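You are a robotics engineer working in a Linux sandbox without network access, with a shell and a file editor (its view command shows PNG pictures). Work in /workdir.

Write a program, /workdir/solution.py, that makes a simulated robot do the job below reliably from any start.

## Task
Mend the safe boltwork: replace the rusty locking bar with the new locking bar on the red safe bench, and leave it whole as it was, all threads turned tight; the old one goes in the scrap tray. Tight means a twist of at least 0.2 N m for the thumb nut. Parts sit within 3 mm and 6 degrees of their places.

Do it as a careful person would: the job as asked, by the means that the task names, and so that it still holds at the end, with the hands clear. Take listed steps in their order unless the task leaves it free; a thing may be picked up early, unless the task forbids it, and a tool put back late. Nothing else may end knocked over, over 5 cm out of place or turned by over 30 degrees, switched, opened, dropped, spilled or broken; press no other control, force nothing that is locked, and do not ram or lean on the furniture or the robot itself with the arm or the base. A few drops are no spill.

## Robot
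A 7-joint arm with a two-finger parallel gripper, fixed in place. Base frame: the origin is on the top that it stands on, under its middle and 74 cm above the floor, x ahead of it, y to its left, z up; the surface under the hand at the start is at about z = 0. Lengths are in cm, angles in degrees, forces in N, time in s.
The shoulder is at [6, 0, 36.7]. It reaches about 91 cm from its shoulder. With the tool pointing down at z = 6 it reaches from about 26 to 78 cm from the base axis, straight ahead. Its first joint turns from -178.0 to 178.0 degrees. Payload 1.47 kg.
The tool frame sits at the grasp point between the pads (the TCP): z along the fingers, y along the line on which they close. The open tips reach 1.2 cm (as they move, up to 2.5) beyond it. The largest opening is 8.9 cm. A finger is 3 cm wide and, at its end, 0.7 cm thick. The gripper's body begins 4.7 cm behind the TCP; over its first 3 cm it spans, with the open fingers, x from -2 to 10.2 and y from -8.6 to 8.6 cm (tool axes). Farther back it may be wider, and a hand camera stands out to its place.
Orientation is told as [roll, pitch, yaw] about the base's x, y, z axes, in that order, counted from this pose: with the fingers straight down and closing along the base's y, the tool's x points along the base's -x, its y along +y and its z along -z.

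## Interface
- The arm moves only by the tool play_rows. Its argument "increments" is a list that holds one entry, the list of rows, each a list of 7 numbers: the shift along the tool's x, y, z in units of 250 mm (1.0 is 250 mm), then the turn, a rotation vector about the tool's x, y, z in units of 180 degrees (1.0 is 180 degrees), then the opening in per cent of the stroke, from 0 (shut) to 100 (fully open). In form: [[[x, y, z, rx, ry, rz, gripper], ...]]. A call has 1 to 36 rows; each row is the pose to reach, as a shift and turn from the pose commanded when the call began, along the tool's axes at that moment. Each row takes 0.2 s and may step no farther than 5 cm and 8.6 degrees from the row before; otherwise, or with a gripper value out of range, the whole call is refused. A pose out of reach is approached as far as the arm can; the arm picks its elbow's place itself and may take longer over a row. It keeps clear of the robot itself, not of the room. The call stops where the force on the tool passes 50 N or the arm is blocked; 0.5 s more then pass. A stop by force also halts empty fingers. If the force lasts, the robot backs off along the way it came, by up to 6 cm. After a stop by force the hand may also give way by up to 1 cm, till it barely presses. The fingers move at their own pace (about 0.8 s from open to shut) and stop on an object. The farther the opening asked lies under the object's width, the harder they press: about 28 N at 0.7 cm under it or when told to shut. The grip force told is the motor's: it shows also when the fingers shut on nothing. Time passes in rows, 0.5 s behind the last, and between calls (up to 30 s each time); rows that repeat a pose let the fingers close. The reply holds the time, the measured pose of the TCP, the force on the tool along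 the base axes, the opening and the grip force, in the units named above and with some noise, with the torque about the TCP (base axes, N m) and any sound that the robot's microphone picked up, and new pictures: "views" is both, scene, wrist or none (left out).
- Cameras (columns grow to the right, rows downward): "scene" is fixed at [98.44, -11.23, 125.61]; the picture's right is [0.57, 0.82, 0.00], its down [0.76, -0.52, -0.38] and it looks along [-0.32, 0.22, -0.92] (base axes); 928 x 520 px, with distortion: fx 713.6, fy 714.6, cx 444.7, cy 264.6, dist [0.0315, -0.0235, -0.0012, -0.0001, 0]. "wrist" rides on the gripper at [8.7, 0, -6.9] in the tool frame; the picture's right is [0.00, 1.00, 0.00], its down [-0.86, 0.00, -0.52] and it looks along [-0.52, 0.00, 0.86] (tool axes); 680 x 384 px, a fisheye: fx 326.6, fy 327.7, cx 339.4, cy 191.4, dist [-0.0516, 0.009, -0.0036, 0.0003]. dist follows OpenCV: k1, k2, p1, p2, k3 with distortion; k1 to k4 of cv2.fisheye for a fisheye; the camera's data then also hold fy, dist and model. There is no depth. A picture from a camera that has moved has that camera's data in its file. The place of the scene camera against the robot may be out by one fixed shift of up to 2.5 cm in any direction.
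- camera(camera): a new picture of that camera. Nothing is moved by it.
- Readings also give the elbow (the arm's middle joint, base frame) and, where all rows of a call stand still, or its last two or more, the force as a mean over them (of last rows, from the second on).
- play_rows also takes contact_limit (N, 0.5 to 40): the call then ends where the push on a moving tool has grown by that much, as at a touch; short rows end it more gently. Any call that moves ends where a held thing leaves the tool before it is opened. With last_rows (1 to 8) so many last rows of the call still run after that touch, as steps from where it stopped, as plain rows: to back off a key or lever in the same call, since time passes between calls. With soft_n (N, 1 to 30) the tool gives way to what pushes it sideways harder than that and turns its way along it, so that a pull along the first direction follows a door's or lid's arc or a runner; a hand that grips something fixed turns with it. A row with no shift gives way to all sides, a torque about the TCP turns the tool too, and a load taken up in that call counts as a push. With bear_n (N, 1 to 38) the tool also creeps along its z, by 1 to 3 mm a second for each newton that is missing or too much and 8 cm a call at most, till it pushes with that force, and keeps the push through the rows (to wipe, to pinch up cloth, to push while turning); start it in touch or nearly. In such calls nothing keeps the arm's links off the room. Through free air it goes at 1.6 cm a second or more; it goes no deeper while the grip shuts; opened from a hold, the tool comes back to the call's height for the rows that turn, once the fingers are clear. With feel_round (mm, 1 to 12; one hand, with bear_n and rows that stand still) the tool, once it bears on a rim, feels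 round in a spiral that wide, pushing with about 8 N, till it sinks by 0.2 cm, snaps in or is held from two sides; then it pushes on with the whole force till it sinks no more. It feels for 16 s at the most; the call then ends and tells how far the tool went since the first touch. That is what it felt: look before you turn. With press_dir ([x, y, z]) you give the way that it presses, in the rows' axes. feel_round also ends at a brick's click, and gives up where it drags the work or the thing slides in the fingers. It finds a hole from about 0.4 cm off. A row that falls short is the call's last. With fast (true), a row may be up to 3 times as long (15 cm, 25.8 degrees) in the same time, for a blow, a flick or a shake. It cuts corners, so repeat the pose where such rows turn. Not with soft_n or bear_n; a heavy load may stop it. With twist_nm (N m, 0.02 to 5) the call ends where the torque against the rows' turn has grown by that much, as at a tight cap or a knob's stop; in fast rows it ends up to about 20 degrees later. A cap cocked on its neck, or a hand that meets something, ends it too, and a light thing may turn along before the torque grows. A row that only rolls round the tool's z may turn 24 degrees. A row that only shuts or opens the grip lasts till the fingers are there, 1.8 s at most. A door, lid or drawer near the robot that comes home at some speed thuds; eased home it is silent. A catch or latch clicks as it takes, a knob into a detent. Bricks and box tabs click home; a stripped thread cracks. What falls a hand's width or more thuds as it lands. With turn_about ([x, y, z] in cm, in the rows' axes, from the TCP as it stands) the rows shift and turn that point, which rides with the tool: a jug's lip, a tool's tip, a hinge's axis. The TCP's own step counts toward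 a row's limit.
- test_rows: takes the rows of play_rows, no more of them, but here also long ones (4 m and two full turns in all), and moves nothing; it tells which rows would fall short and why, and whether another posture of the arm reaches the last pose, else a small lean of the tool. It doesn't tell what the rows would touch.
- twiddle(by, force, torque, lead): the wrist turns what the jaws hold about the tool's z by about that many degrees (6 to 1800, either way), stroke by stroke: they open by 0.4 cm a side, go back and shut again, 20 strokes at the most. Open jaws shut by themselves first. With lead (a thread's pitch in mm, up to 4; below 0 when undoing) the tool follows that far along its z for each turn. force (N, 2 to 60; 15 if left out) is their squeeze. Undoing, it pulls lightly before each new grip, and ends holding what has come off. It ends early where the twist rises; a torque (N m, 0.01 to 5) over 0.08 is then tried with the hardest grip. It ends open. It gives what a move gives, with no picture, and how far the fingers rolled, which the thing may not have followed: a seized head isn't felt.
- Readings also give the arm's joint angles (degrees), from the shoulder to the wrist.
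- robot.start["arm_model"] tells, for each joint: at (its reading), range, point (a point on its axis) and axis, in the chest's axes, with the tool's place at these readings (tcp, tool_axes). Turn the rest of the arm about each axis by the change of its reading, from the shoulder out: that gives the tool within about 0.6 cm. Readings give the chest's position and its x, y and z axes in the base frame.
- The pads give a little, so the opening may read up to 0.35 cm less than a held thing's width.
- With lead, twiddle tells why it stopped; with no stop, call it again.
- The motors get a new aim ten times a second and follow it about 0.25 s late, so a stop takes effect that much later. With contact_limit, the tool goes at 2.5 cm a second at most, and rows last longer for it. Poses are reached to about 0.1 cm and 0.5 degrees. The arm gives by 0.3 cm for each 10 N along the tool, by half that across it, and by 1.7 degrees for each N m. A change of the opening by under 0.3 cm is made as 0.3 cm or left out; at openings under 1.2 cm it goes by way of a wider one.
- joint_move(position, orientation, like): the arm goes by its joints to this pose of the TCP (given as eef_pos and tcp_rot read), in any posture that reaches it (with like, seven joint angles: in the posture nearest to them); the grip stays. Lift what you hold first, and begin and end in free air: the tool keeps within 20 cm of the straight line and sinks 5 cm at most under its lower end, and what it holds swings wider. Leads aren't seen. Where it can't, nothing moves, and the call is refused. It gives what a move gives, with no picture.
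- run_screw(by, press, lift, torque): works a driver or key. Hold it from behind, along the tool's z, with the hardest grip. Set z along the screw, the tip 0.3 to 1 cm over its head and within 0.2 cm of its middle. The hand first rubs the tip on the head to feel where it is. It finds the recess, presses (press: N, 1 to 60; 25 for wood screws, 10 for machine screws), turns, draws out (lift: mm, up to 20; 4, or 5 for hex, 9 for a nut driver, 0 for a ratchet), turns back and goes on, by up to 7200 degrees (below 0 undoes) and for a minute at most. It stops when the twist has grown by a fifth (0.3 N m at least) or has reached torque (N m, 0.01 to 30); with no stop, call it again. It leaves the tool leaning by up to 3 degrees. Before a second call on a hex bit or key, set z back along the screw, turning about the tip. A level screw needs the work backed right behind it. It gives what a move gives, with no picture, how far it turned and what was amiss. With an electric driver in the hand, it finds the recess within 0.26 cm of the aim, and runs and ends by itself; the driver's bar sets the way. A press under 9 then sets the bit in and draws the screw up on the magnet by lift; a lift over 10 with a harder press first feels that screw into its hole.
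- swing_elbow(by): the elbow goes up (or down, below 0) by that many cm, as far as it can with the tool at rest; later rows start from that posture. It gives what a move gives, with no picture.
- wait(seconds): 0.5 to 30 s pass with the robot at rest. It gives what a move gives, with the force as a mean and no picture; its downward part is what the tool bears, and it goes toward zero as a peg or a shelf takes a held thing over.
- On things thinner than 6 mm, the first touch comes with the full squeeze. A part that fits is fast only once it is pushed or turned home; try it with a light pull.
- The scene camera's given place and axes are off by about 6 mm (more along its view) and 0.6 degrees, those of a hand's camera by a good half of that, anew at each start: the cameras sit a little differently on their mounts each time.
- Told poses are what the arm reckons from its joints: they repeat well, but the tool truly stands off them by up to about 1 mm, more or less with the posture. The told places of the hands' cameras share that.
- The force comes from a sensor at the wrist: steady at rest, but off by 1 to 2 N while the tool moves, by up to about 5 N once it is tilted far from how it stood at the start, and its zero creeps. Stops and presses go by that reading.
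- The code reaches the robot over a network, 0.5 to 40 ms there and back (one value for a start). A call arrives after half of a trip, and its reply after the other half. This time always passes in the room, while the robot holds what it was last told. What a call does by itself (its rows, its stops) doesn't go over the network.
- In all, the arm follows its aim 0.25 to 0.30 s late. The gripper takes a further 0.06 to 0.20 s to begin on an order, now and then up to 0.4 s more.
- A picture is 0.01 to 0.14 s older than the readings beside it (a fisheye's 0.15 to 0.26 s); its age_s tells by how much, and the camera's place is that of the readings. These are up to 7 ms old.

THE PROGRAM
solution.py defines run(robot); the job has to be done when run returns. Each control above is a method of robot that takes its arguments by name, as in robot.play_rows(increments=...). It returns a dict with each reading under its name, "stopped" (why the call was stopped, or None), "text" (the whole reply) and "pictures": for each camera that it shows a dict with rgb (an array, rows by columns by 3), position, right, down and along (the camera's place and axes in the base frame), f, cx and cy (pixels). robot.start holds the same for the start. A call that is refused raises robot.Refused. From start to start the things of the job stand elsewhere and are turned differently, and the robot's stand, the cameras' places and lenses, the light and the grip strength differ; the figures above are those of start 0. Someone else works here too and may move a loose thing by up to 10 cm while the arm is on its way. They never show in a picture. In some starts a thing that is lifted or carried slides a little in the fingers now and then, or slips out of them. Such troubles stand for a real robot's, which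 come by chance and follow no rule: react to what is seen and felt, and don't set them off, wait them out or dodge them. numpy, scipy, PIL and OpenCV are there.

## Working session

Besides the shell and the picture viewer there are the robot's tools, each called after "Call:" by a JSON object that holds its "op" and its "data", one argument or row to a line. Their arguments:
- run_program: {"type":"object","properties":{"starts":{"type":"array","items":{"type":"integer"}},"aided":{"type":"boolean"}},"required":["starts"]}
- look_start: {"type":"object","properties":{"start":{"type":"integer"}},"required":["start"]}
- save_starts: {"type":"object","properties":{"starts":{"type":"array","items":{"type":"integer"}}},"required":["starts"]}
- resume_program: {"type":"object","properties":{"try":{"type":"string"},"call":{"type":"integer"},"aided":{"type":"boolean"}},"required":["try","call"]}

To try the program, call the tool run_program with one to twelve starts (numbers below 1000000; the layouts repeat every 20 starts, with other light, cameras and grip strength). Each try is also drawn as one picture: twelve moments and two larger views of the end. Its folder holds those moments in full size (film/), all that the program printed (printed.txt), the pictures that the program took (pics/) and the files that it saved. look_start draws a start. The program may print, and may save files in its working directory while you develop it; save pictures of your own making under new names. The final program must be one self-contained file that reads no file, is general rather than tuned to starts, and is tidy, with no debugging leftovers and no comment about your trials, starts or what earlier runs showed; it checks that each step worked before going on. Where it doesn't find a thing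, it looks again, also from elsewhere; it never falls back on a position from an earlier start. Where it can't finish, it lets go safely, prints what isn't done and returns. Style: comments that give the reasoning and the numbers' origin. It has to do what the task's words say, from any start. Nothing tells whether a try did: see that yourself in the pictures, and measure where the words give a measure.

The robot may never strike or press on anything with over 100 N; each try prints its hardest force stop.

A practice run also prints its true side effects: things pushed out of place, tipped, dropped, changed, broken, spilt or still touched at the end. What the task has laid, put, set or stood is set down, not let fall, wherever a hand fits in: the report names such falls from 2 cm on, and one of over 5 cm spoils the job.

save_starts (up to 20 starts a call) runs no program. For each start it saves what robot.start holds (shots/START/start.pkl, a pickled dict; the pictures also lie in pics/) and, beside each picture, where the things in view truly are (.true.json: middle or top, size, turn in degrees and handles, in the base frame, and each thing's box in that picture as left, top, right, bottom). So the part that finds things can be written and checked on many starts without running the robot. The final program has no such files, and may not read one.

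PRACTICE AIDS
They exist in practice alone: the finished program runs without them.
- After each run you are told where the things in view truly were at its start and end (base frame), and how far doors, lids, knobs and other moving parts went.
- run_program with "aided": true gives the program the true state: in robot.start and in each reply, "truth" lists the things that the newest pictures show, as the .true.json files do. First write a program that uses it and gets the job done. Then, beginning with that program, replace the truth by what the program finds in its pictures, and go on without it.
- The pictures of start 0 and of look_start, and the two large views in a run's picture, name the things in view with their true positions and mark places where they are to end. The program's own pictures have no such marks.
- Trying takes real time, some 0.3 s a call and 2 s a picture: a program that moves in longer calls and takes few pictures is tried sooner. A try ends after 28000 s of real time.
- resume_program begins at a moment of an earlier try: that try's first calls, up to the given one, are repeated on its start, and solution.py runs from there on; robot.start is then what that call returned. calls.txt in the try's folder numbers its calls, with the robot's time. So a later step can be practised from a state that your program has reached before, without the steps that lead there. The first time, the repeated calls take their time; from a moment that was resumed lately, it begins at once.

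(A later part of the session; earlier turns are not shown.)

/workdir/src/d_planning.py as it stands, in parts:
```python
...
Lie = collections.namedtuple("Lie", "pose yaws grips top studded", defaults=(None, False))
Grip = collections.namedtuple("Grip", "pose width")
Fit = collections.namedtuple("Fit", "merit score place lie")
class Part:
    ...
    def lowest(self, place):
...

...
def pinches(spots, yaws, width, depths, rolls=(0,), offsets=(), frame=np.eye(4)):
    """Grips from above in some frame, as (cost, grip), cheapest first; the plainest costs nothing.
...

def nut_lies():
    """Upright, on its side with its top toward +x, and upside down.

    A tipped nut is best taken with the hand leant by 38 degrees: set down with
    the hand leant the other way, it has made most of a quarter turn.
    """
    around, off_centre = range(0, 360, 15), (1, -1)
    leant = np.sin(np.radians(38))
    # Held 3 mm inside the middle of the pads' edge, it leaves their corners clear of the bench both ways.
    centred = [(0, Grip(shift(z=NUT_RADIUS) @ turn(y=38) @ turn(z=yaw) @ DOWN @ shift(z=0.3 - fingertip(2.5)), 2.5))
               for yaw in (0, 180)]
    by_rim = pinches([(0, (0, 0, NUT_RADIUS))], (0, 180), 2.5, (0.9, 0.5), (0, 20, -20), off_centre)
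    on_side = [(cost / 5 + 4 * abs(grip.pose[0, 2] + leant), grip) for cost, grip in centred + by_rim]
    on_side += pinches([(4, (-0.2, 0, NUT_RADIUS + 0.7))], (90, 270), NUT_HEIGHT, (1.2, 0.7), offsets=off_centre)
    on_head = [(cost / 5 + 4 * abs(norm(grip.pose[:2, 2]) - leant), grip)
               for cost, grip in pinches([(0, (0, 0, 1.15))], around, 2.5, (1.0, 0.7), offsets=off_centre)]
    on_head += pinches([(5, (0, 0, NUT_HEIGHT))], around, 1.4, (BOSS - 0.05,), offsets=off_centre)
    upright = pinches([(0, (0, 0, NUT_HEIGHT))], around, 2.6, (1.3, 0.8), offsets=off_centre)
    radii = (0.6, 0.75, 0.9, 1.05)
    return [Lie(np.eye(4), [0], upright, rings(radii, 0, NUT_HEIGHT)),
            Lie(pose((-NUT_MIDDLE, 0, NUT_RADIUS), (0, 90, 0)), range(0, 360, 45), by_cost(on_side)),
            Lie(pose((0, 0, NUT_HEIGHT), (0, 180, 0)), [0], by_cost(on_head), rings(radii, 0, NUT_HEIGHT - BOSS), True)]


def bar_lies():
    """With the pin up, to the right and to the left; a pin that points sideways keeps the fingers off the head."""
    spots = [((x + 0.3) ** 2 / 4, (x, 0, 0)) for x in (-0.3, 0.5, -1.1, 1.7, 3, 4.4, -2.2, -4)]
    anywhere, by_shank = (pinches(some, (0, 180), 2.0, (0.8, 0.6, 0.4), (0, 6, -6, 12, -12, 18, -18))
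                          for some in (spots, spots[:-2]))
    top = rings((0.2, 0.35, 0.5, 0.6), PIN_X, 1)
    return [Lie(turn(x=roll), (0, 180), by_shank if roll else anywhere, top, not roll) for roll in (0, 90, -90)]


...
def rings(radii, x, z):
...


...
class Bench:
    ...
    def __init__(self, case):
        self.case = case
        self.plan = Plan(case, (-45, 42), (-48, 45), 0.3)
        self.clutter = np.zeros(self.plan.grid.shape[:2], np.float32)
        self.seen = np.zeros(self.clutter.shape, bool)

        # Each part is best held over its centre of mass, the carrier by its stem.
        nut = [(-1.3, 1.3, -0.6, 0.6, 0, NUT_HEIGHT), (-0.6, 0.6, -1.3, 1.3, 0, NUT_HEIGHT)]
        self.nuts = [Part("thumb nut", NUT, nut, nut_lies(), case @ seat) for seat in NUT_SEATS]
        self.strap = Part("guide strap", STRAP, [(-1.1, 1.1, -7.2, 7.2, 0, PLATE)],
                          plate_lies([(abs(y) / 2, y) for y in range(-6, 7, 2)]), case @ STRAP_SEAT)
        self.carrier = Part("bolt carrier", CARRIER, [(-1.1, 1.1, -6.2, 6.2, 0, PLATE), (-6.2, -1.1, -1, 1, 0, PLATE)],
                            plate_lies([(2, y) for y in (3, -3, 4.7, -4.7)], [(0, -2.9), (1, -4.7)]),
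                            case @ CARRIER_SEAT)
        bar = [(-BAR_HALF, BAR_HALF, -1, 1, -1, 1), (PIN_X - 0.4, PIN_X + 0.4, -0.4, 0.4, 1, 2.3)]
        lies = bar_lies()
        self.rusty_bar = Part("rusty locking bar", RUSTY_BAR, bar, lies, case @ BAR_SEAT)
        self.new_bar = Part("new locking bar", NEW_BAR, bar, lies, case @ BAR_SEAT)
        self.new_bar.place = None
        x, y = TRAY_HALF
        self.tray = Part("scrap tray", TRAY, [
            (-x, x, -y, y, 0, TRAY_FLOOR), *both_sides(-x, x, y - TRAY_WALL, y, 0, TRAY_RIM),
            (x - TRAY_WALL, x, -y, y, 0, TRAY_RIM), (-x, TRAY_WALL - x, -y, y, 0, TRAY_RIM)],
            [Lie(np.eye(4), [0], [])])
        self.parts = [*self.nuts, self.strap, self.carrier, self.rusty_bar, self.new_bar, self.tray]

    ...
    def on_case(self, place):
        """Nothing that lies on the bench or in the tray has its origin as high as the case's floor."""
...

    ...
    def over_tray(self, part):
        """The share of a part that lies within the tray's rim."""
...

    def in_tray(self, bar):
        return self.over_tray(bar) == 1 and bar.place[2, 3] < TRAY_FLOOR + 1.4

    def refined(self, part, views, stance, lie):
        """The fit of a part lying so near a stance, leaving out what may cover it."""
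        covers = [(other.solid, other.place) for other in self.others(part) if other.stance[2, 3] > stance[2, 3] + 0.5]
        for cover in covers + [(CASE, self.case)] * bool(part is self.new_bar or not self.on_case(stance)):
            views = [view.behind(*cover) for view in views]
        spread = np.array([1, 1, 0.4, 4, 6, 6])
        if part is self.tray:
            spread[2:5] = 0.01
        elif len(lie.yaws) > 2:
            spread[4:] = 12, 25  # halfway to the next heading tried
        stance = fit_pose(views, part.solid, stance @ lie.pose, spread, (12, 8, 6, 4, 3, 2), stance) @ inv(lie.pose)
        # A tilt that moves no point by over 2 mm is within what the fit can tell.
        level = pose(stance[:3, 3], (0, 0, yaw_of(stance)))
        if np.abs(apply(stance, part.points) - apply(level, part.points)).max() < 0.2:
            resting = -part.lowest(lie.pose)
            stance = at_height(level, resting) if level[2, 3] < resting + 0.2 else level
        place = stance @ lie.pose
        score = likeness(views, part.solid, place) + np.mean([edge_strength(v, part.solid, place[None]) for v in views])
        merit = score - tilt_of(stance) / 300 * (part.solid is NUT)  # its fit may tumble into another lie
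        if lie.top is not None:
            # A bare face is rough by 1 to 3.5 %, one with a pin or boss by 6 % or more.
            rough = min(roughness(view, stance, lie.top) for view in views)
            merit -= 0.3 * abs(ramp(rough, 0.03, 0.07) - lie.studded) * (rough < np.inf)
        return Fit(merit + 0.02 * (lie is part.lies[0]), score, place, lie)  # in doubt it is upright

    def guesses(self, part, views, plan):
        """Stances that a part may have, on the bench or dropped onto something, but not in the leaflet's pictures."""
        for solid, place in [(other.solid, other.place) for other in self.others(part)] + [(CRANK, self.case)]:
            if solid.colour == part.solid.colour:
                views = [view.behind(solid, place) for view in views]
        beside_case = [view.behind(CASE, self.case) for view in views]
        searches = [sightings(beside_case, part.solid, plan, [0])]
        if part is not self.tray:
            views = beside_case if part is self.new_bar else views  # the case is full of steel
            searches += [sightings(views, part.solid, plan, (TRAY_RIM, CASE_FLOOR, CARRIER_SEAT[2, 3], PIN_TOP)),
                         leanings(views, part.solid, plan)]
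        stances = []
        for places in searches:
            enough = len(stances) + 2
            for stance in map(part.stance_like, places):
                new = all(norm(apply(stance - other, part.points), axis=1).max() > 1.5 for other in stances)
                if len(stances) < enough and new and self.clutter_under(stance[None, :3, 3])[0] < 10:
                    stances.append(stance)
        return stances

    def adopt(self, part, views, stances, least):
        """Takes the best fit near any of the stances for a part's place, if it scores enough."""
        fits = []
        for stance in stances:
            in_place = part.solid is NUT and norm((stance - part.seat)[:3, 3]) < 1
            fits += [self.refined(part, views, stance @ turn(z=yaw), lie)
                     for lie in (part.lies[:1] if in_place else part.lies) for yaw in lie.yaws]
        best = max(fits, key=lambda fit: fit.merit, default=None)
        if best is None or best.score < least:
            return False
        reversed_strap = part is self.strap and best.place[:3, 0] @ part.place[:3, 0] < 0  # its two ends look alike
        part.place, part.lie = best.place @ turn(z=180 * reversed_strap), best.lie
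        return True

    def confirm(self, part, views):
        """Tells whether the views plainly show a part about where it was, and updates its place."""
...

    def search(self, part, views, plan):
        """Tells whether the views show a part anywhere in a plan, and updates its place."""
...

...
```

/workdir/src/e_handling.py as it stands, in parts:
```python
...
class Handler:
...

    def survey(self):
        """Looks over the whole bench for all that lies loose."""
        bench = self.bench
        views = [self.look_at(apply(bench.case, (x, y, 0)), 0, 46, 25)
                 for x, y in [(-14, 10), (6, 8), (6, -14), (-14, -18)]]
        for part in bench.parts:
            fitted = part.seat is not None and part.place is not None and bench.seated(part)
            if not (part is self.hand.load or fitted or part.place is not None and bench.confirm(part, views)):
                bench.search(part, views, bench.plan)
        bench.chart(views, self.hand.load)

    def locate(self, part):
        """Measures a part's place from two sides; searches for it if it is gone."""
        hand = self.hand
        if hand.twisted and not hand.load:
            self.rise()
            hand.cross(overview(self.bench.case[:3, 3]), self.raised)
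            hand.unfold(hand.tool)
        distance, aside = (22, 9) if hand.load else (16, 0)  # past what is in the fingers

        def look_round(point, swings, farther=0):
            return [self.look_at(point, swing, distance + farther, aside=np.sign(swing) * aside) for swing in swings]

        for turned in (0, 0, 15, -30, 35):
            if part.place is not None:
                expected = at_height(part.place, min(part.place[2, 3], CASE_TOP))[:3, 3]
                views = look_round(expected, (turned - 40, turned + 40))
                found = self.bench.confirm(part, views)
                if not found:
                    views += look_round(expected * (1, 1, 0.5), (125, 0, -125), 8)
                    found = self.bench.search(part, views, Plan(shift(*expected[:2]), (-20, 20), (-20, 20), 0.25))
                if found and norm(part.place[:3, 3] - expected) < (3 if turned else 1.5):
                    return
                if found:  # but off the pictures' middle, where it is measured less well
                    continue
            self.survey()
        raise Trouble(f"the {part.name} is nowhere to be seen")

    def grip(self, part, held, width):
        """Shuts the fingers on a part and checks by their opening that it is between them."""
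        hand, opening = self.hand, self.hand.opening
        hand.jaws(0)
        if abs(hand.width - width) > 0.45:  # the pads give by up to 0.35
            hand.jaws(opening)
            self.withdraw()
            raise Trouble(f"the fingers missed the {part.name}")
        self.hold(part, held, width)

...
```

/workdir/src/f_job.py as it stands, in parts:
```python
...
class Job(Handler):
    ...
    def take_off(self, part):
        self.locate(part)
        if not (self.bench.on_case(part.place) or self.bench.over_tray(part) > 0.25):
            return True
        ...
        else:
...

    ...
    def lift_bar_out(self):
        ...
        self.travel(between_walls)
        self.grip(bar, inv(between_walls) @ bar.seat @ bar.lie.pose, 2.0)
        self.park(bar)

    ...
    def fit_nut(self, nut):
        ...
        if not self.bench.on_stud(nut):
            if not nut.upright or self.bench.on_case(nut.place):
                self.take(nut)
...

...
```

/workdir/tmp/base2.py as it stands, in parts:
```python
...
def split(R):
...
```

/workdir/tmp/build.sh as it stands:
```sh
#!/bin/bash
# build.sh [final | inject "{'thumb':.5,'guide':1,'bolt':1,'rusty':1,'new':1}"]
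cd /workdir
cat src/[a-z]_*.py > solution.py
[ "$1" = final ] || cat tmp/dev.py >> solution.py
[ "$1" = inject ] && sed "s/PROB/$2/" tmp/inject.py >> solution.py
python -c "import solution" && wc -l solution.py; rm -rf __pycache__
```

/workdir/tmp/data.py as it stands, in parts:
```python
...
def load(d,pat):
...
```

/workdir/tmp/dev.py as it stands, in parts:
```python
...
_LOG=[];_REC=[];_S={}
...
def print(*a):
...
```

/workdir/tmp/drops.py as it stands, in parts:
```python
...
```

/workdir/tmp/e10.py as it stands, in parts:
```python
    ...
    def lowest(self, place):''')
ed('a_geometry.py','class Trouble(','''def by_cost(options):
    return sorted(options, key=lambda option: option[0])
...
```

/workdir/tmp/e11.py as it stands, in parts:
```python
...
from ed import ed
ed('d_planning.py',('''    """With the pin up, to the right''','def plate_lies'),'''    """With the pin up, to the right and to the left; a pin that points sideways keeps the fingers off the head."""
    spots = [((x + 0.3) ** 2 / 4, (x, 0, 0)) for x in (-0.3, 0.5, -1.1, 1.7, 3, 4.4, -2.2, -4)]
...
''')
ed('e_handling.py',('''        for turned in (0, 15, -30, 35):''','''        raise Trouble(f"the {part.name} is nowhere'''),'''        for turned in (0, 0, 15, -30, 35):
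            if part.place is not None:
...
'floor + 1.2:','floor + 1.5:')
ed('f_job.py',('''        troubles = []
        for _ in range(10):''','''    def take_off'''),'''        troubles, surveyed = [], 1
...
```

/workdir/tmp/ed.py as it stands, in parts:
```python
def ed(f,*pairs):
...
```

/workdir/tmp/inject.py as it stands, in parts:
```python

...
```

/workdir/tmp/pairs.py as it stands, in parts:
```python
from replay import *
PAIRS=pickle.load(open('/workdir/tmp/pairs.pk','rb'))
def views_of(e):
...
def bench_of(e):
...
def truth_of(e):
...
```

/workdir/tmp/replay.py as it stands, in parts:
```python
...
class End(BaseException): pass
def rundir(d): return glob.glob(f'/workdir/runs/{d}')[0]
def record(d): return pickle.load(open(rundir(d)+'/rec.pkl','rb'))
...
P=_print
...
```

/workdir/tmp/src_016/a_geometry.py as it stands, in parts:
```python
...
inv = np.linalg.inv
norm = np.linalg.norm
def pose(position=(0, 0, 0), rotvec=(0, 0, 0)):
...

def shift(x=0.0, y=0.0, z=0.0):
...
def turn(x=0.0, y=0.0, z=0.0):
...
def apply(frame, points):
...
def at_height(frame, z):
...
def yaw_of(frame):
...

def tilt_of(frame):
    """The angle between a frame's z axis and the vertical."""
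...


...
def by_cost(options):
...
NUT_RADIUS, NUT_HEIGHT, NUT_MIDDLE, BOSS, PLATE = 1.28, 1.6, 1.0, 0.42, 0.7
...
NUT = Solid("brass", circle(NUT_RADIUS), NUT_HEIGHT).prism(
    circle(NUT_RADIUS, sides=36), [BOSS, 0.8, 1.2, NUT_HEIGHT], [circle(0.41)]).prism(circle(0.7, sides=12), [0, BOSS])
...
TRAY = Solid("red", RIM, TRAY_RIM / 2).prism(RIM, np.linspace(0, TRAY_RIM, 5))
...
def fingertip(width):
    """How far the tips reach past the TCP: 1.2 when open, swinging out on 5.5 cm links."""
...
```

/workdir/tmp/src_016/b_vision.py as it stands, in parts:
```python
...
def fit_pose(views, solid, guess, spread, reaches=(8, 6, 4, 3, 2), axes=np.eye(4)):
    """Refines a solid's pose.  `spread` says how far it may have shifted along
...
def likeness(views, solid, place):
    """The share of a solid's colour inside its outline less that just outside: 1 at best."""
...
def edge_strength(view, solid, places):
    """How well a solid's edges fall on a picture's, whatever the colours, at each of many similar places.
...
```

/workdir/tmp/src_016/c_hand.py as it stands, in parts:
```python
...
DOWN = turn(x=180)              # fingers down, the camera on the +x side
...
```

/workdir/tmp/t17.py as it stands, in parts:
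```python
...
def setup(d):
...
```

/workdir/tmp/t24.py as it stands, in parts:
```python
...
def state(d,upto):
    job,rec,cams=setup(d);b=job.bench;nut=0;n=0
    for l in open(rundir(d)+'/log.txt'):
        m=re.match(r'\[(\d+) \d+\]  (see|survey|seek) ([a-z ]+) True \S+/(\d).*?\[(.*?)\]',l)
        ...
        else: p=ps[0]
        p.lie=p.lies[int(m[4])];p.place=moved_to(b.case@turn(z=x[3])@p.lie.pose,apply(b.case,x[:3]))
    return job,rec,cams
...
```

View /workdir/tmp/m.png

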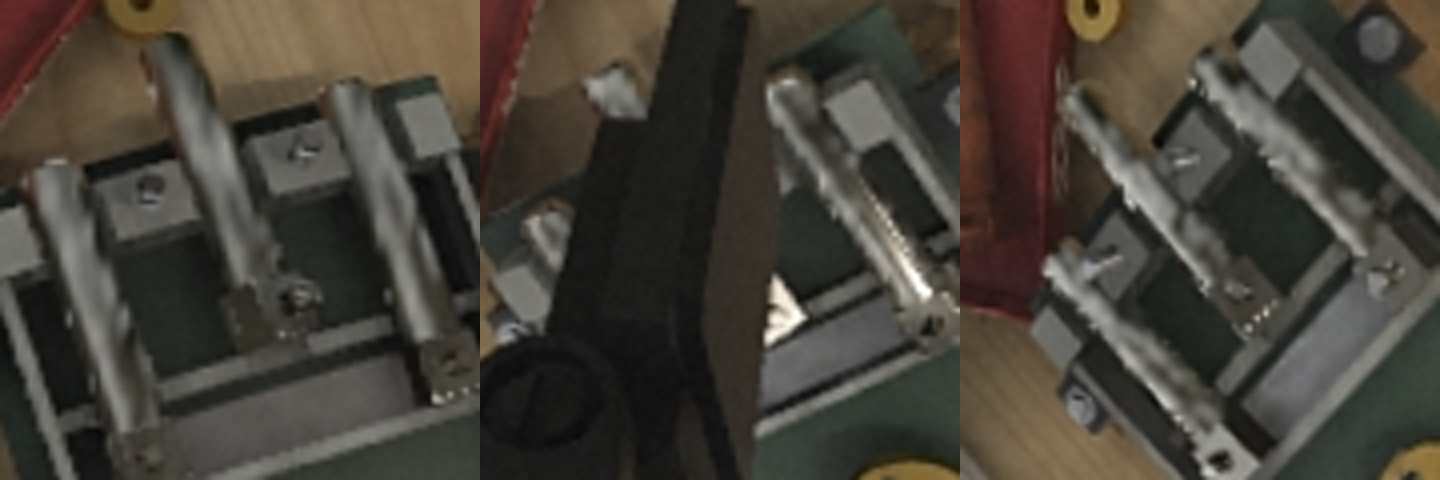

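```bash
cd /workdir && cat > tmp/e12.py <<'E'
import sys;sys.path.insert(0,'/workdir/tmp')
from ed import ed
ed('a_geometry.py','def tilt_of(','''def levelled(frame):
    return pose(frame[:3, 3], (0, 0, yaw_of(frame)))


def tilt_of(''')
ed('d_planning.py',('def nut_lies():','def bar_lies'),'''def nut_lies():
    """Upright; with its top toward +x, propped on boss and rim or on its side; and upside down.

    A tipped nut is best taken with the hand leant: set down with the hand
    leant the other way, it has been turned by twice that, 76 degrees at most.
    """
    def preferring(lean, grips):
        return [(cost / 5 + 4 * abs(grip.pose[0, 2] + np.sin(np.radians(lean))), grip) for cost, grip in grips]

    def tipped(angle):
        return pose((0, 0, NUT_RADIUS), (0, angle, 0)) @ shift(z=-NUT_MIDDLE)

    around, eight_ways, off_centre = range(0, 360, 15), range(0, 360, 45), (1, -1)
    upright = pinches([(0, (0, 0, NUT_HEIGHT))], around, 2.6, (1.3, 0.8), offsets=off_centre)
    by_rim = pinches([(0, (0, 0, NUT_RADIUS))], (0, 180), 2.5, (0.9, 0.5), (0, 20, -20), off_centre)
    # Held 3 mm inside the middle of the pads' edge, it leaves their corners clear of the bench both ways.
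    by_rim += [(0, Grip(pose((0, 0, NUT_RADIUS), (0, 38, 0)) @ turn(z=yaw) @ DOWN @ shift(z=0.3 - fingertip(2.5)), 2.5))
               for yaw in (0, 180)]
    by_ends = pinches([(4, (-0.2, 0, NUT_RADIUS + 0.7))], (90, 270), NUT_HEIGHT, (1.2, 0.7), offsets=off_centre)
    on_head = [(cost / 5 + abs(tilt_of(grip.pose @ DOWN) - 38) / 15, grip)
               for cost, grip in pinches([(0, (0, 0, 1.15))], around, 2.5, (1.0, 0.7), offsets=off_centre)]
    by_boss = pinches([(5, (0, 0, NUT_HEIGHT))], around, 1.4, (BOSS - 0.05,), offsets=off_centre)
    radii = (0.6, 0.75, 0.9, 1.05)
    return [Lie(np.eye(4), [0], upright, rings(radii, 0, NUT_HEIGHT)),
            Lie(tipped(47), eight_ways, by_cost(preferring(20, by_rim))),
            Lie(tipped(90), eight_ways, by_cost(preferring(38, by_rim) + by_ends)),
            Lie(pose((0, 0, NUT_HEIGHT), (0, 180, 0)), [0], by_cost(on_head + by_boss),
                rings(radii, 0, NUT_HEIGHT - BOSS), True)]


''',
('''        spread = np.array([1, 1, 0.4, 4, 6, 6])''','''        if lie.top is not None:'''),'''        spread = np.array([1, 1, 0.01 if part is self.tray else 0.4, 4, 6, 25 if len(lie.yaws) > 2 else 6])
        if part.solid in (NUT, TRAY):  # free to tilt, a nut's fit would tumble into another lie
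            stance, spread[3:5] = levelled(stance), 0.01
        stance = fit_pose(views, part.solid, stance @ lie.pose, spread, (12, 8, 6, 4, 3, 2), stance) @ inv(lie.pose)
        # The fit is good to 2 mm: a part that near to the bench lies flat on it, and so small a tilt is none.
        resting = at_height(levelled(stance), -part.lowest(lie.pose))
        if apply((stance - resting) @ lie.pose, part.points)[:, 2].mean() < 0.2:
            stance = resting
        elif np.abs(apply(stance - levelled(stance), part.points)).max() < 0.2:
            stance = levelled(stance)
        place = stance @ lie.pose
        score = likeness(views, part.solid, place) + np.mean([edge_strength(v, part.solid, place[None]) for v in views])
        merit = score + 0.02 * (lie is part.lies[0])  # in doubt it is upright
''',
'''Fit(merit + 0.02 * (lie is part.lies[0]), score, place, lie)  # in doubt it is upright''','Fit(merit, score, place, lie)',
('''        best = max(fits, key=lambda fit: fit.merit, default=None)''','''        reversed_strap'''),'''        # A fit that began far off may not have settled yet.
        fits += [self.refined(part, views, fit.place @ inv(fit.lie.pose), fit.lie) for fit in by_cost(fits)[-3:]]
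        best = max(fits, key=lambda fit: fit.merit, default=None)
        if best is None or best.score < least:
            return False
''')
ed('e_handling.py','def survey(self):','def survey(self, swing=0):',"(x, y, 0)), 0, 46, 25)","(x, y, 0)), swing, 46, 25)",
'''                    continue
            self.survey()''','''                    continue
            self.survey(2 * turned)''',
'def grip(self, part, held, width):','def grip(self, part, held, width, wider=0.45):',
'if abs(hand.width - width) > 0.45:','if not -0.45 < hand.width - width < wider:')
ed('f_job.py','bar.seat @ bar.lie.pose, 2.0)\n','bar.seat @ bar.lie.pose, 2.0, wider=1.0)  # as across its head\'s corners\n')
E
python3 tmp/e12.py && sed -i 's/p.lie=p.lies\[int(m\[4\])\]/k=int(m[4]);k+=(p.solid is NUT and k>0 and int(d[:3])<17);p.lie=p.lies[k]/' tmp/t24.py && cat > tmp/mkpairs2.py <<'E'
# adds the close view pairs of runs with a known truth for parts off their seats
from replay import *
from t17 import setup
import re
out=[e for e in pickle.load(open('/workdir/tmp/pairs.pk','rb'))]
for dd in sorted(sum([glob.glob('/workdir/runs/'+g) for g in sys.argv[1:]],[])):
    d=dd.split('/')[-1];out=[e for e in out if e['run']!=d];job,rec,cams=setup(d);seen=set()
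    for l in open(dd+'/log.txt'):
        m=re.match(r'\[(\d+) \d+\]  see ([a-z ]+) True .*?\[(.*?)\].*truetilt (\d+)',l)
        if not m: continue
        c=int(m[1]);x=np.array(m[3].split(),float);k=(m[2],m[4],tuple((x[:2]/2).round()))
        if k in seen or (int(m[4])==0 and x[4]==0 and m[2]!='guide strap'): continue
        seen.add(k);ks=cams[cams.index(c)-1:cams.index(c)+1]
        e=dict(run=d,call=c,name=m[2],x=x,case=job.bench.case,wood=job.hand.wood,corr=job.hand.correction,pics=[rec[k-1][2]['pictures']['wrist'] for k in ks],
            reads=[{a:v for a,v in [o for n,_,o in rec[:k] if 'eef_pos' in o][-1].items() if a!='pictures'} for k in ks],truth=rec[c-1][2].get('truth'))
        out.append(e)
pickle.dump(out,open('/workdir/tmp/pairs.pk','wb'));P(len(out))
E
python3 tmp/mkpairs2.py '014_*' '015_*' '016_*'; cat > tmp/t27.py <<'E'
# nut lies against the truth
from pairs import *
rng=np.random.default_rng(int(sys.argv[1]));res=collections.Counter()
for e in PAIRS:
    if e['name']!='thumb nut' or e['x'][2]>7: continue
    t=truth_of(e);b,p=bench_of(e);vs=views_of(e)
    p.place=shift(*(np.array(t['centre'][:2])+rng.normal(0,.35,2)),max(0,t['centre'][2]-1.2))
    ok=b.confirm(p,vs);err=apply(p.place,(0,0,.8))-t['centre'];good=abs(tilt_of(p.place)-t['tilt'])<20 and norm(err)<.3
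    res[(round(t['tilt']/45)*45,ok,bool(good))]+=1
    if not(ok and good) or 40<t['tilt']<60: P(e['run'],_LOG[-1][:170])
P(sorted(res.items()))
E
python3 tmp/t27.py 0
```

```text
337
010_start37 [0 47]  see thumb nut False 0.96(0.96)/1 0.94(0.94)/2 0.90(0.90)/3 0.62(0.90)/0 0.5
010_start37 [0 51]  see thumb nut False 0.91(0.91)/1 0.83(0.83)/3 0.81(0.81)/2 0.53(0.81)/0 0.5
014_start42 [0 89]  see thumb nut True 1.15(1.13)/0 1.14(1.14)/3 1.13(1.13)/1 1.09(1.09)/2 [-6.9 -8.1  0.  -0.1  0. ] err [ 0.11 -0.06  0.  ] yaw 85 truetilt 180 0.5
014_start47 [0 57]  see thumb nut True 1.29(1.29)/1 1.14(1.14)/3 0.99(0.99)/2 0.84(1.12)/0 [  8.2  -8.9   0.7 -36.1  47. ] err [ 0.06 -0.03  0.1 ] yaw 28 truetilt 47 0.5
014_start47 [0 61]  see thumb nut True 1.32(1.32)/1 1.18(1.18)/3 0.89(0.89)/2 0.87(1.15)/0 [  8.2  -8.9   0.7 -33.6  47. ] err [ 0.05 -0.04  0.1 ] yaw 30 truetilt 47 0.5
014_start53 [0 87]  see thumb nut True 1.28(1.43)/0 1.27(1.40)/3 1.19(1.19)/1 0.97(0.97)/2 [ 12.8   4.4   0.  -44.9   0. ] err [-0.03 -0.01 -0.4 ] yaw 83 truetilt 180 0.5
015_start40 [0 700]  see thumb nut True 1.31(1.31)/1 1.06(1.06)/3 1.05(1.05)/2 0.76(1.04)/0 [ -7.3 -16.6   0.7 138.   47. ] err [-0.03 -0.06  0.1 ] yaw -147 truetilt 47 0.5
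015_start49 [0 335]  see thumb nut True 1.24(1.24)/1 1.04(1.04)/3 0.98(0.98)/2 0.75(1.03)/0 [  2.9 -17.9   0.7 135.7  47. ] err [-0.01 -0.    0.1 ] yaw 73 truetilt 47 0.5
015_start49 [0 457]  see thumb nut True 1.22(1.22)/1 1.10(1.10)/2 1.05(1.05)/3 0.79(1.07)/0 [   9.3  -15.     0.7 -175.2   47. ] err [-0.09  0.03  0.1 ] yaw 31 truetilt 47 0.5
016_start51 [0 337]  see thumb nut True 1.32(1.32)/1 1.11(1.11)/3 0.97(0.97)/2 0.83(1.11)/0 [ -5.9 -16.3   0.7  48.9  47. ] err [0.03 0.01 0.1 ] yaw 150 truetilt 47 0.6
016_start55 [0 356]  see thumb nut True 1.27(1.27)/1 1.17(1.17)/3 0.90(1.18)/0 0.86(0.86)/2 [ -6.1 -18.1   0.6 -31.8  47. ] err [ 0.04 -0.17  0.1 ] yaw 36 truetilt 47 0.5
016_start58 [0 575]  see thumb nut True 1.32(1.32)/1 1.11(1.11)/3 0.91(0.91)/2 0.81(1.09)/0 [   8.9    4.5    0.6 -116.6   47. ] err [-0.08  0.01  0.1 ] yaw 148 truetilt 47 0.5
[((0, True, True), 59), ((45, True, True), 8), ((90, False, False), 2), ((90, True, True), 21), ((180, True, False), 2), ((180, True, True), 10)]
```

```bash
cd /workdir && cat > tmp/e13.py <<'E'
import sys;sys.path.insert(0,'/workdir/tmp')
from ed import ed
ed('d_planning.py','    def in_tray(','''    def on_bench(self, part):
        return not self.on_case(part.place) and self.over_tray(part) < 0.25

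    def in_tray(''')
ed('f_job.py','if not (self.bench.on_case(part.place) or self.bench.over_tray(part) > 0.25):','if self.bench.on_bench(part):',
'if not nut.upright or self.bench.on_case(nut.place):','if not (nut.upright and self.bench.on_bench(nut)):')
E
python3 tmp/e13.py; (python3 tmp/t22.py guide; python3 tmp/t22.py bolt) > tmp/o1.txt & (python3 tmp/t22.py new;python3 tmp/t22.py rusty) > tmp/o2.txt; wait; python3 - <<'E'
import re,numpy as np
n=0
for f in ('o1','o2'):
  for l in open(f'/workdir/tmp/{f}.txt'):
    m=re.search(r'True .*?\[(.*?)\] err \[(.*?)\] yaw (\S+) truetilt (\d+)',l);n+=1
    if m:
        x=np.array(m[1].split(),float);e=np.array(m[2].split(),float);t=float(m[4])
        if np.linalg.norm(e)<.35 and min(abs(t-x[4]),abs(180-t-x[4]))<8: continue
    print(re.sub(' +',' ',l.strip())[:170])
print(n)
E
```

```text
start51 [0 145] see bolt carrier False 0.99(0.97)/0 0.1
start32 [0 183] see new locking bar False 1.07(1.05)/0 0.75(1.05)/2 0.74(1.04)/1 0.3
start30 [0 165] see new locking bar True 1.16(1.14)/0 0.76(1.06)/2 0.76(1.06)/1 [ 16.8 -6.6 1.7 132.2 0. ] err [-0.07 0.19 0.11] yaw -3 truetilt 11 0.3
start37 [0 183] see new locking bar False 1.05(1.05)/2 0.98(0.98)/1 0.88(0.86)/0 0.3
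start29 [0 210] see rusty locking bar True 1.21(1.19)/0 0.87(0.87)/2 0.86(1.16)/1 [16. 3.6 1. 20.2 0. ] err [-0.09 -0.05 -0.45] yaw -0 truetilt 0 0.4
start26 [0 165] see rusty locking bar True 1.19(1.17)/0 0.92(0.96)/1 0.91(0.95)/2 [14.9 6.8 1.3 50.8 4.1] err [ 0.24 -0.19 -0.17] yaw -1 truetilt 0 0.4
start29 [0 161] see rusty locking bar True 1.25(1.23)/0 0.84(0.89)/2 0.83(1.13)/1 [16. 3.5 1. 19.3 0. ] err [-0.09 -0.09 -0.45] yaw -0 truetilt 0 0.4
start58 [0 233] see rusty locking bar True 1.18(1.16)/0 0.92(0.98)/2 0.83(1.13)/1 [-2.4 0. 6.5 0.1 0. ] err [-0.17 -0.18 0.21] yaw -0 truetilt 16 0.4
start59 [0 179] see rusty locking bar True 1.05(1.05)/0 0.79(1.06)/1 0.78(0.92)/2 [ 12.1 -0.8 1. 156. 0. ] err [-0.14 -0.25 -0.15] yaw -0 truetilt 19 0.4
102
```

```bash
cd /workdir && tmp/build.sh inject "{'thumb':.7,'guide':.3,'bolt':.3,'rusty':.6,'new':.8}" && cp -r src tmp/src_017
```

```text
1856 solution.py
```

Call:
{"op": "run_program", "data": {
  "starts": [60,62,63,65,66,67],
  "aided": true
}}

```text
start 60: the program ran to its end; ended at 1625 s after 506 calls; force stops 0; side effects: none; picture: runs/017_start60/film.png
truly, at the start (base frame, cm): locking bar middle [62.4, 12.9, 6.9], turned 45.0 degrees; locking bar middle [65.5, 4.4, 1.7], turned 65.0 degrees; locking bar middle [55.3, 20.0, 6.9], turned 45.0 degrees; bolt carrier middle [53.9, 11.5, 7.6], turned 45.0 degrees; guide strap middle [61.1, 18.7, 7.6], turned 45.0 degrees; thumb nut middle [62.9, 16.9, 8.8], turned 45.0 degrees; thumb nut middle [59.3, 20.5, 8.8], turned 45.0 degrees; rusty locking bar middle [58.8, 16.4, 6.9], turned 45.0 degrees; scrap tray top [65.9, 28.6, 0.4], turned -106.0 degrees; leaflet middle [32.9, 32.2, 13.3], turned 38.0 degrees
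truly, at the end (base frame, cm): locking bar middle [62.4, 12.9, 6.9], turned 45.0 degrees; locking bar middle [58.8, 16.5, 6.9], turned 45.0 degrees; locking bar middle [55.3, 20.0, 6.9], turned 45.0 degrees; bolt carrier middle [53.9, 11.5, 7.6], turned 45.0 degrees; guide strap middle [61.1, 18.7, 7.6], turned 45.0 degrees; thumb nut middle [62.9, 16.9, 8.8], turned 30.0 degrees; thumb nut middle [59.3, 20.5, 8.8], turned 20.0 degrees; rusty locking bar middle [65.9, 28.5, 2.1], turned 59.0 degrees; scrap tray top [65.9, 28.6, 0.4], turned -106.0 degrees; scrap tray middle [65.9, 28.6, 1.2], turned -106.0 degrees; leaflet middle [32.9, 32.2, 13.3], turned 38.0 degrees; motor block middle [84.8, 7.1, 1.1], turned 31.0 degrees
[505] The boltwork is mended.

start 62: the program ran to its end; ended at 1835 s after 608 calls; force stops 0; side effects: none; picture: runs/017_start62/film.png
truly, at the start (base frame, cm): locking bar middle [53.2, -35.0, 6.9], turned 0.0 degrees; locking bar middle [52.4, -44.9, 1.7], turned 168.0 degrees; locking bar middle [53.2, -25.0, 6.9], turned 0.0 degrees; bolt carrier middle [46.2, -30.0, 7.6], turned 0.0 degrees; guide strap middle [56.4, -30.0, 7.6], turned 0.0 degrees; thumb nut middle [56.4, -32.5, 8.8], turned 0.0 degrees; thumb nut middle [56.4, -27.5, 8.8], turned 0.0 degrees; rusty locking bar middle [53.2, -30.0, 6.9], turned 0.0 degrees; scrap tray top [67.8, -21.7, 0.4], turned 122.0 degrees; leaflet middle [64.9, 2.5, 13.3], turned 8.0 degrees; scrap tray middle [67.8, -21.7, 1.2], turned 122.0 degrees
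truly, at the end (base frame, cm): locking bar middle [53.2, -35.0, 6.9], turned 0.0 degrees; locking bar middle [53.2, -30.0, 6.9], turned 0.0 degrees; locking bar middle [53.2, -25.0, 6.9], turned 0.0 degrees; bolt carrier middle [46.3, -30.1, 7.6], turned 0.0 degrees; guide strap middle [56.4, -30.0, 7.6], turned 0.0 degrees; thumb nut middle [56.4, -32.5, 8.8], turned -12.0 degrees; thumb nut middle [56.4, -27.5, 8.8], turned 109.0 degrees; rusty locking bar middle [67.8, -21.7, 2.1], turned -43.0 degrees; scrap tray top [67.8, -21.7, 0.4], turned 122.0 degrees; scrap tray middle [67.8, -21.7, 1.2], turned 122.0 degrees; leaflet middle [64.9, 2.5, 13.3], turned 8.0 degrees; motor block middle [65.0, -55.0, 1.1], turned -14.0 degrees
[607] The boltwork is mended.

start 63: the program ran to its end; ended at 1691 s after 512 calls; force stops 0; side effects: none; picture: runs/017_start63/film.png
truly, at the start (base frame, cm): locking bar middle [30.0, 48.2, 6.9], turned 90.0 degrees; locking bar middle [40.5, 55.3, 1.7], turned 31.0 degrees; locking bar middle [20.0, 48.2, 6.9], turned 90.0 degrees; bolt carrier middle [25.0, 41.3, 7.6], turned 90.0 degrees; guide strap middle [25.0, 51.4, 7.6], turned 90.0 degrees; thumb nut middle [27.5, 51.4, 8.8], turned 90.0 degrees; thumb nut middle [22.5, 51.4, 8.8], turned 90.0 degrees; rusty locking bar middle [25.0, 48.2, 6.9], turned 90.0 degrees; scrap tray top [16.3, 60.7, 0.4], turned -91.0 degrees
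truly, at the end (base frame, cm): locking bar middle [30.0, 48.2, 6.9], turned 90.0 degrees; locking bar middle [25.0, 48.3, 6.9], turned 90.0 degrees; locking bar middle [20.0, 48.2, 6.9], turned 90.0 degrees; bolt carrier middle [25.0, 41.3, 7.6], turned 90.0 degrees; guide strap middle [25.1, 51.4, 7.6], turned 90.0 degrees; thumb nut middle [27.5, 51.4, 8.8], turned 119.0 degrees; thumb nut middle [22.5, 51.4, 8.8], turned -130.0 degrees; rusty locking bar middle [16.3, 60.8, 2.1], turned 74.0 degrees; scrap tray top [16.3, 60.7, 0.4], turned -91.0 degrees; scrap tray middle [16.3, 60.7, 1.2], turned -91.0 degrees; leaflet middle [-7.3, 53.7, 13.3], turned 87.0 degrees; motor block middle [50.0, 60.0, 1.1], turned 76.0 degrees
[511] The boltwork is mended.

start 65: the program ran to its end; ended at 2032 s after 546 calls; force stops 0; side effects: none; picture: runs/017_start65/film.png
truly, at the start (base frame, cm): locking bar middle [48.2, -19.9, 6.9], turned -45.0 degrees; locking bar middle [53.1, -35.8, 2.0], turned 51.0 degrees; locking bar middle [55.3, -12.9, 6.9], turned -45.0 degrees; bolt carrier middle [46.8, -11.5, 7.6], turned -45.0 degrees; guide strap middle [54.0, -18.7, 7.6], turned -45.0 degrees; thumb nut middle [52.3, -20.4, 8.8], turned -45.0 degrees; thumb nut middle [55.8, -16.9, 8.8], turned -45.0 degrees; rusty locking bar middle [51.8, -16.4, 6.9], turned -45.0 degrees; scrap tray top [68.3, -19.2, 0.4], turned -151.0 degrees
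truly, at the end (base frame, cm): locking bar middle [48.2, -20.0, 6.9], turned -45.0 degrees; locking bar middle [57.8, -22.6, 4.4], turned -39.0 degrees; locking bar middle [55.3, -12.8, 6.9], turned -45.0 degrees; bolt carrier middle [46.9, 12.5, 0.4], turned 16.0 degrees; guide strap middle [35.1, -25.3, 0.4], turned -132.0 degrees; thumb nut middle [46.8, -32.5, 0.8], turned -4.0 degrees; thumb nut middle [56.9, -23.9, 0.8], turned 117.0 degrees; rusty locking bar middle [68.2, -19.2, 2.1], turned 14.0 degrees; scrap tray top [68.3, -19.2, 0.4], turned -151.0 degrees; motor block middle [42.4, -42.4, 1.1], turned -59.0 degrees
[545] Stopped because a place is out of the arm's reach. Not done: fitting the new bar; refitting the bolt carrier; refitting the guide

start 66: the program ran to its end; ended at 1703 s after 543 calls; force stops 0; side effects: none; picture: runs/017_start66/film.png
truly, at the start (base frame, cm): locking bar middle [30.0, 48.2, 6.9], turned 90.0 degrees; locking bar middle [36.3, 41.1, 1.7], turned -80.0 degrees; locking bar middle [20.0, 48.2, 6.9], turned 90.0 degrees; bolt carrier middle [25.0, 41.3, 7.6], turned 90.0 degrees; guide strap middle [25.0, 51.4, 7.6], turned 90.0 degrees; thumb nut middle [27.5, 51.4, 8.8], turned 90.0 degrees; thumb nut middle [22.5, 51.4, 8.8], turned 90.0 degrees; rusty locking bar middle [25.0, 48.2, 6.9], turned 90.0 degrees; scrap tray top [18.2, 66.4, 0.4], turned 156.0 degrees; leaflet middle [-8.1, 50.8, 13.3], turned 91.0 degrees; scrap tray middle [18.2, 66.4, 1.2], turned 156.0 degrees
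truly, at the end (base frame, cm): locking bar middle [30.0, 48.2, 6.9], turned 90.0 degrees; locking bar middle [25.0, 48.2, 6.9], turned 90.0 degrees; locking bar middle [20.0, 48.2, 6.9], turned 90.0 degrees; bolt carrier middle [24.9, 41.3, 7.6], turned 90.0 degrees; guide strap middle [25.1, 51.4, 7.6], turned 90.0 degrees; thumb nut middle [27.5, 51.4, 8.8], turned 96.0 degrees; thumb nut middle [22.5, 51.4, 8.8], turned -117.0 degrees; rusty locking bar middle [18.3, 66.5, 2.1], turned 141.0 degrees; scrap tray top [18.2, 66.4, 0.4], turned 156.0 degrees; scrap tray middle [18.2, 66.4, 1.2], turned 156.0 degrees; leaflet middle [-8.1, 50.8, 13.3], turned 91.0 degrees; motor block middle [50.0, 60.0, 1.1], turned 76.0 degrees
[542] The boltwork is mended.

start 67: the program ran to its end; ended at 1705 s after 542 calls; force stops 0; side effects: none; picture: runs/017_start67/film.png
truly, at the start (base frame, cm): locking bar middle [48.2, -30.0, 6.9], turned 0.0 degrees; locking bar middle [71.5, -35.5, 1.7], turned -13.0 degrees; locking bar middle [48.2, -20.0, 6.9], turned 0.0 degrees; bolt carrier middle [41.2, -25.0, 7.6], turned 0.0 degrees; guide strap middle [51.4, -25.0, 7.6], turned 0.0 degrees; thumb nut middle [51.4, -27.5, 8.8], turned 0.0 degrees; thumb nut middle [51.4, -22.5, 8.8], turned 0.0 degrees; rusty locking bar middle [48.2, -25.0, 6.9], turned 0.0 degrees; scrap tray top [64.9, -19.4, 0.4], turned 20.0 degrees
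truly, at the end (base frame, cm): locking bar middle [48.2, -30.0, 6.9], turned 0.0 degrees; locking bar middle [48.2, -25.0, 6.9], turned 0.0 degrees; locking bar middle [48.2, -20.0, 6.9], turned 0.0 degrees; bolt carrier middle [41.2, -25.0, 7.6], turned 0.0 degrees; guide strap middle [51.4, -25.0, 7.6], turned 0.0 degrees; thumb nut middle [51.4, -27.5, 8.8], turned -80.0 degrees; thumb nut middle [51.4, -22.5, 8.8], turned 157.0 degrees; rusty locking bar middle [64.9, -19.3, 2.1], turned 5.0 degrees; scrap tray top [64.9, -19.4, 0.4], turned 20.0 degrees; leaflet middle [60.5, 0.6, 13.3], turned -1.0 degrees; scrap tray middle [64.9, -19.4, 1.2], turned 20.0 degrees; motor block middle [60.0, -50.0, 1.1], turned -14.0 degrees
[541] The boltwork is mended.
```

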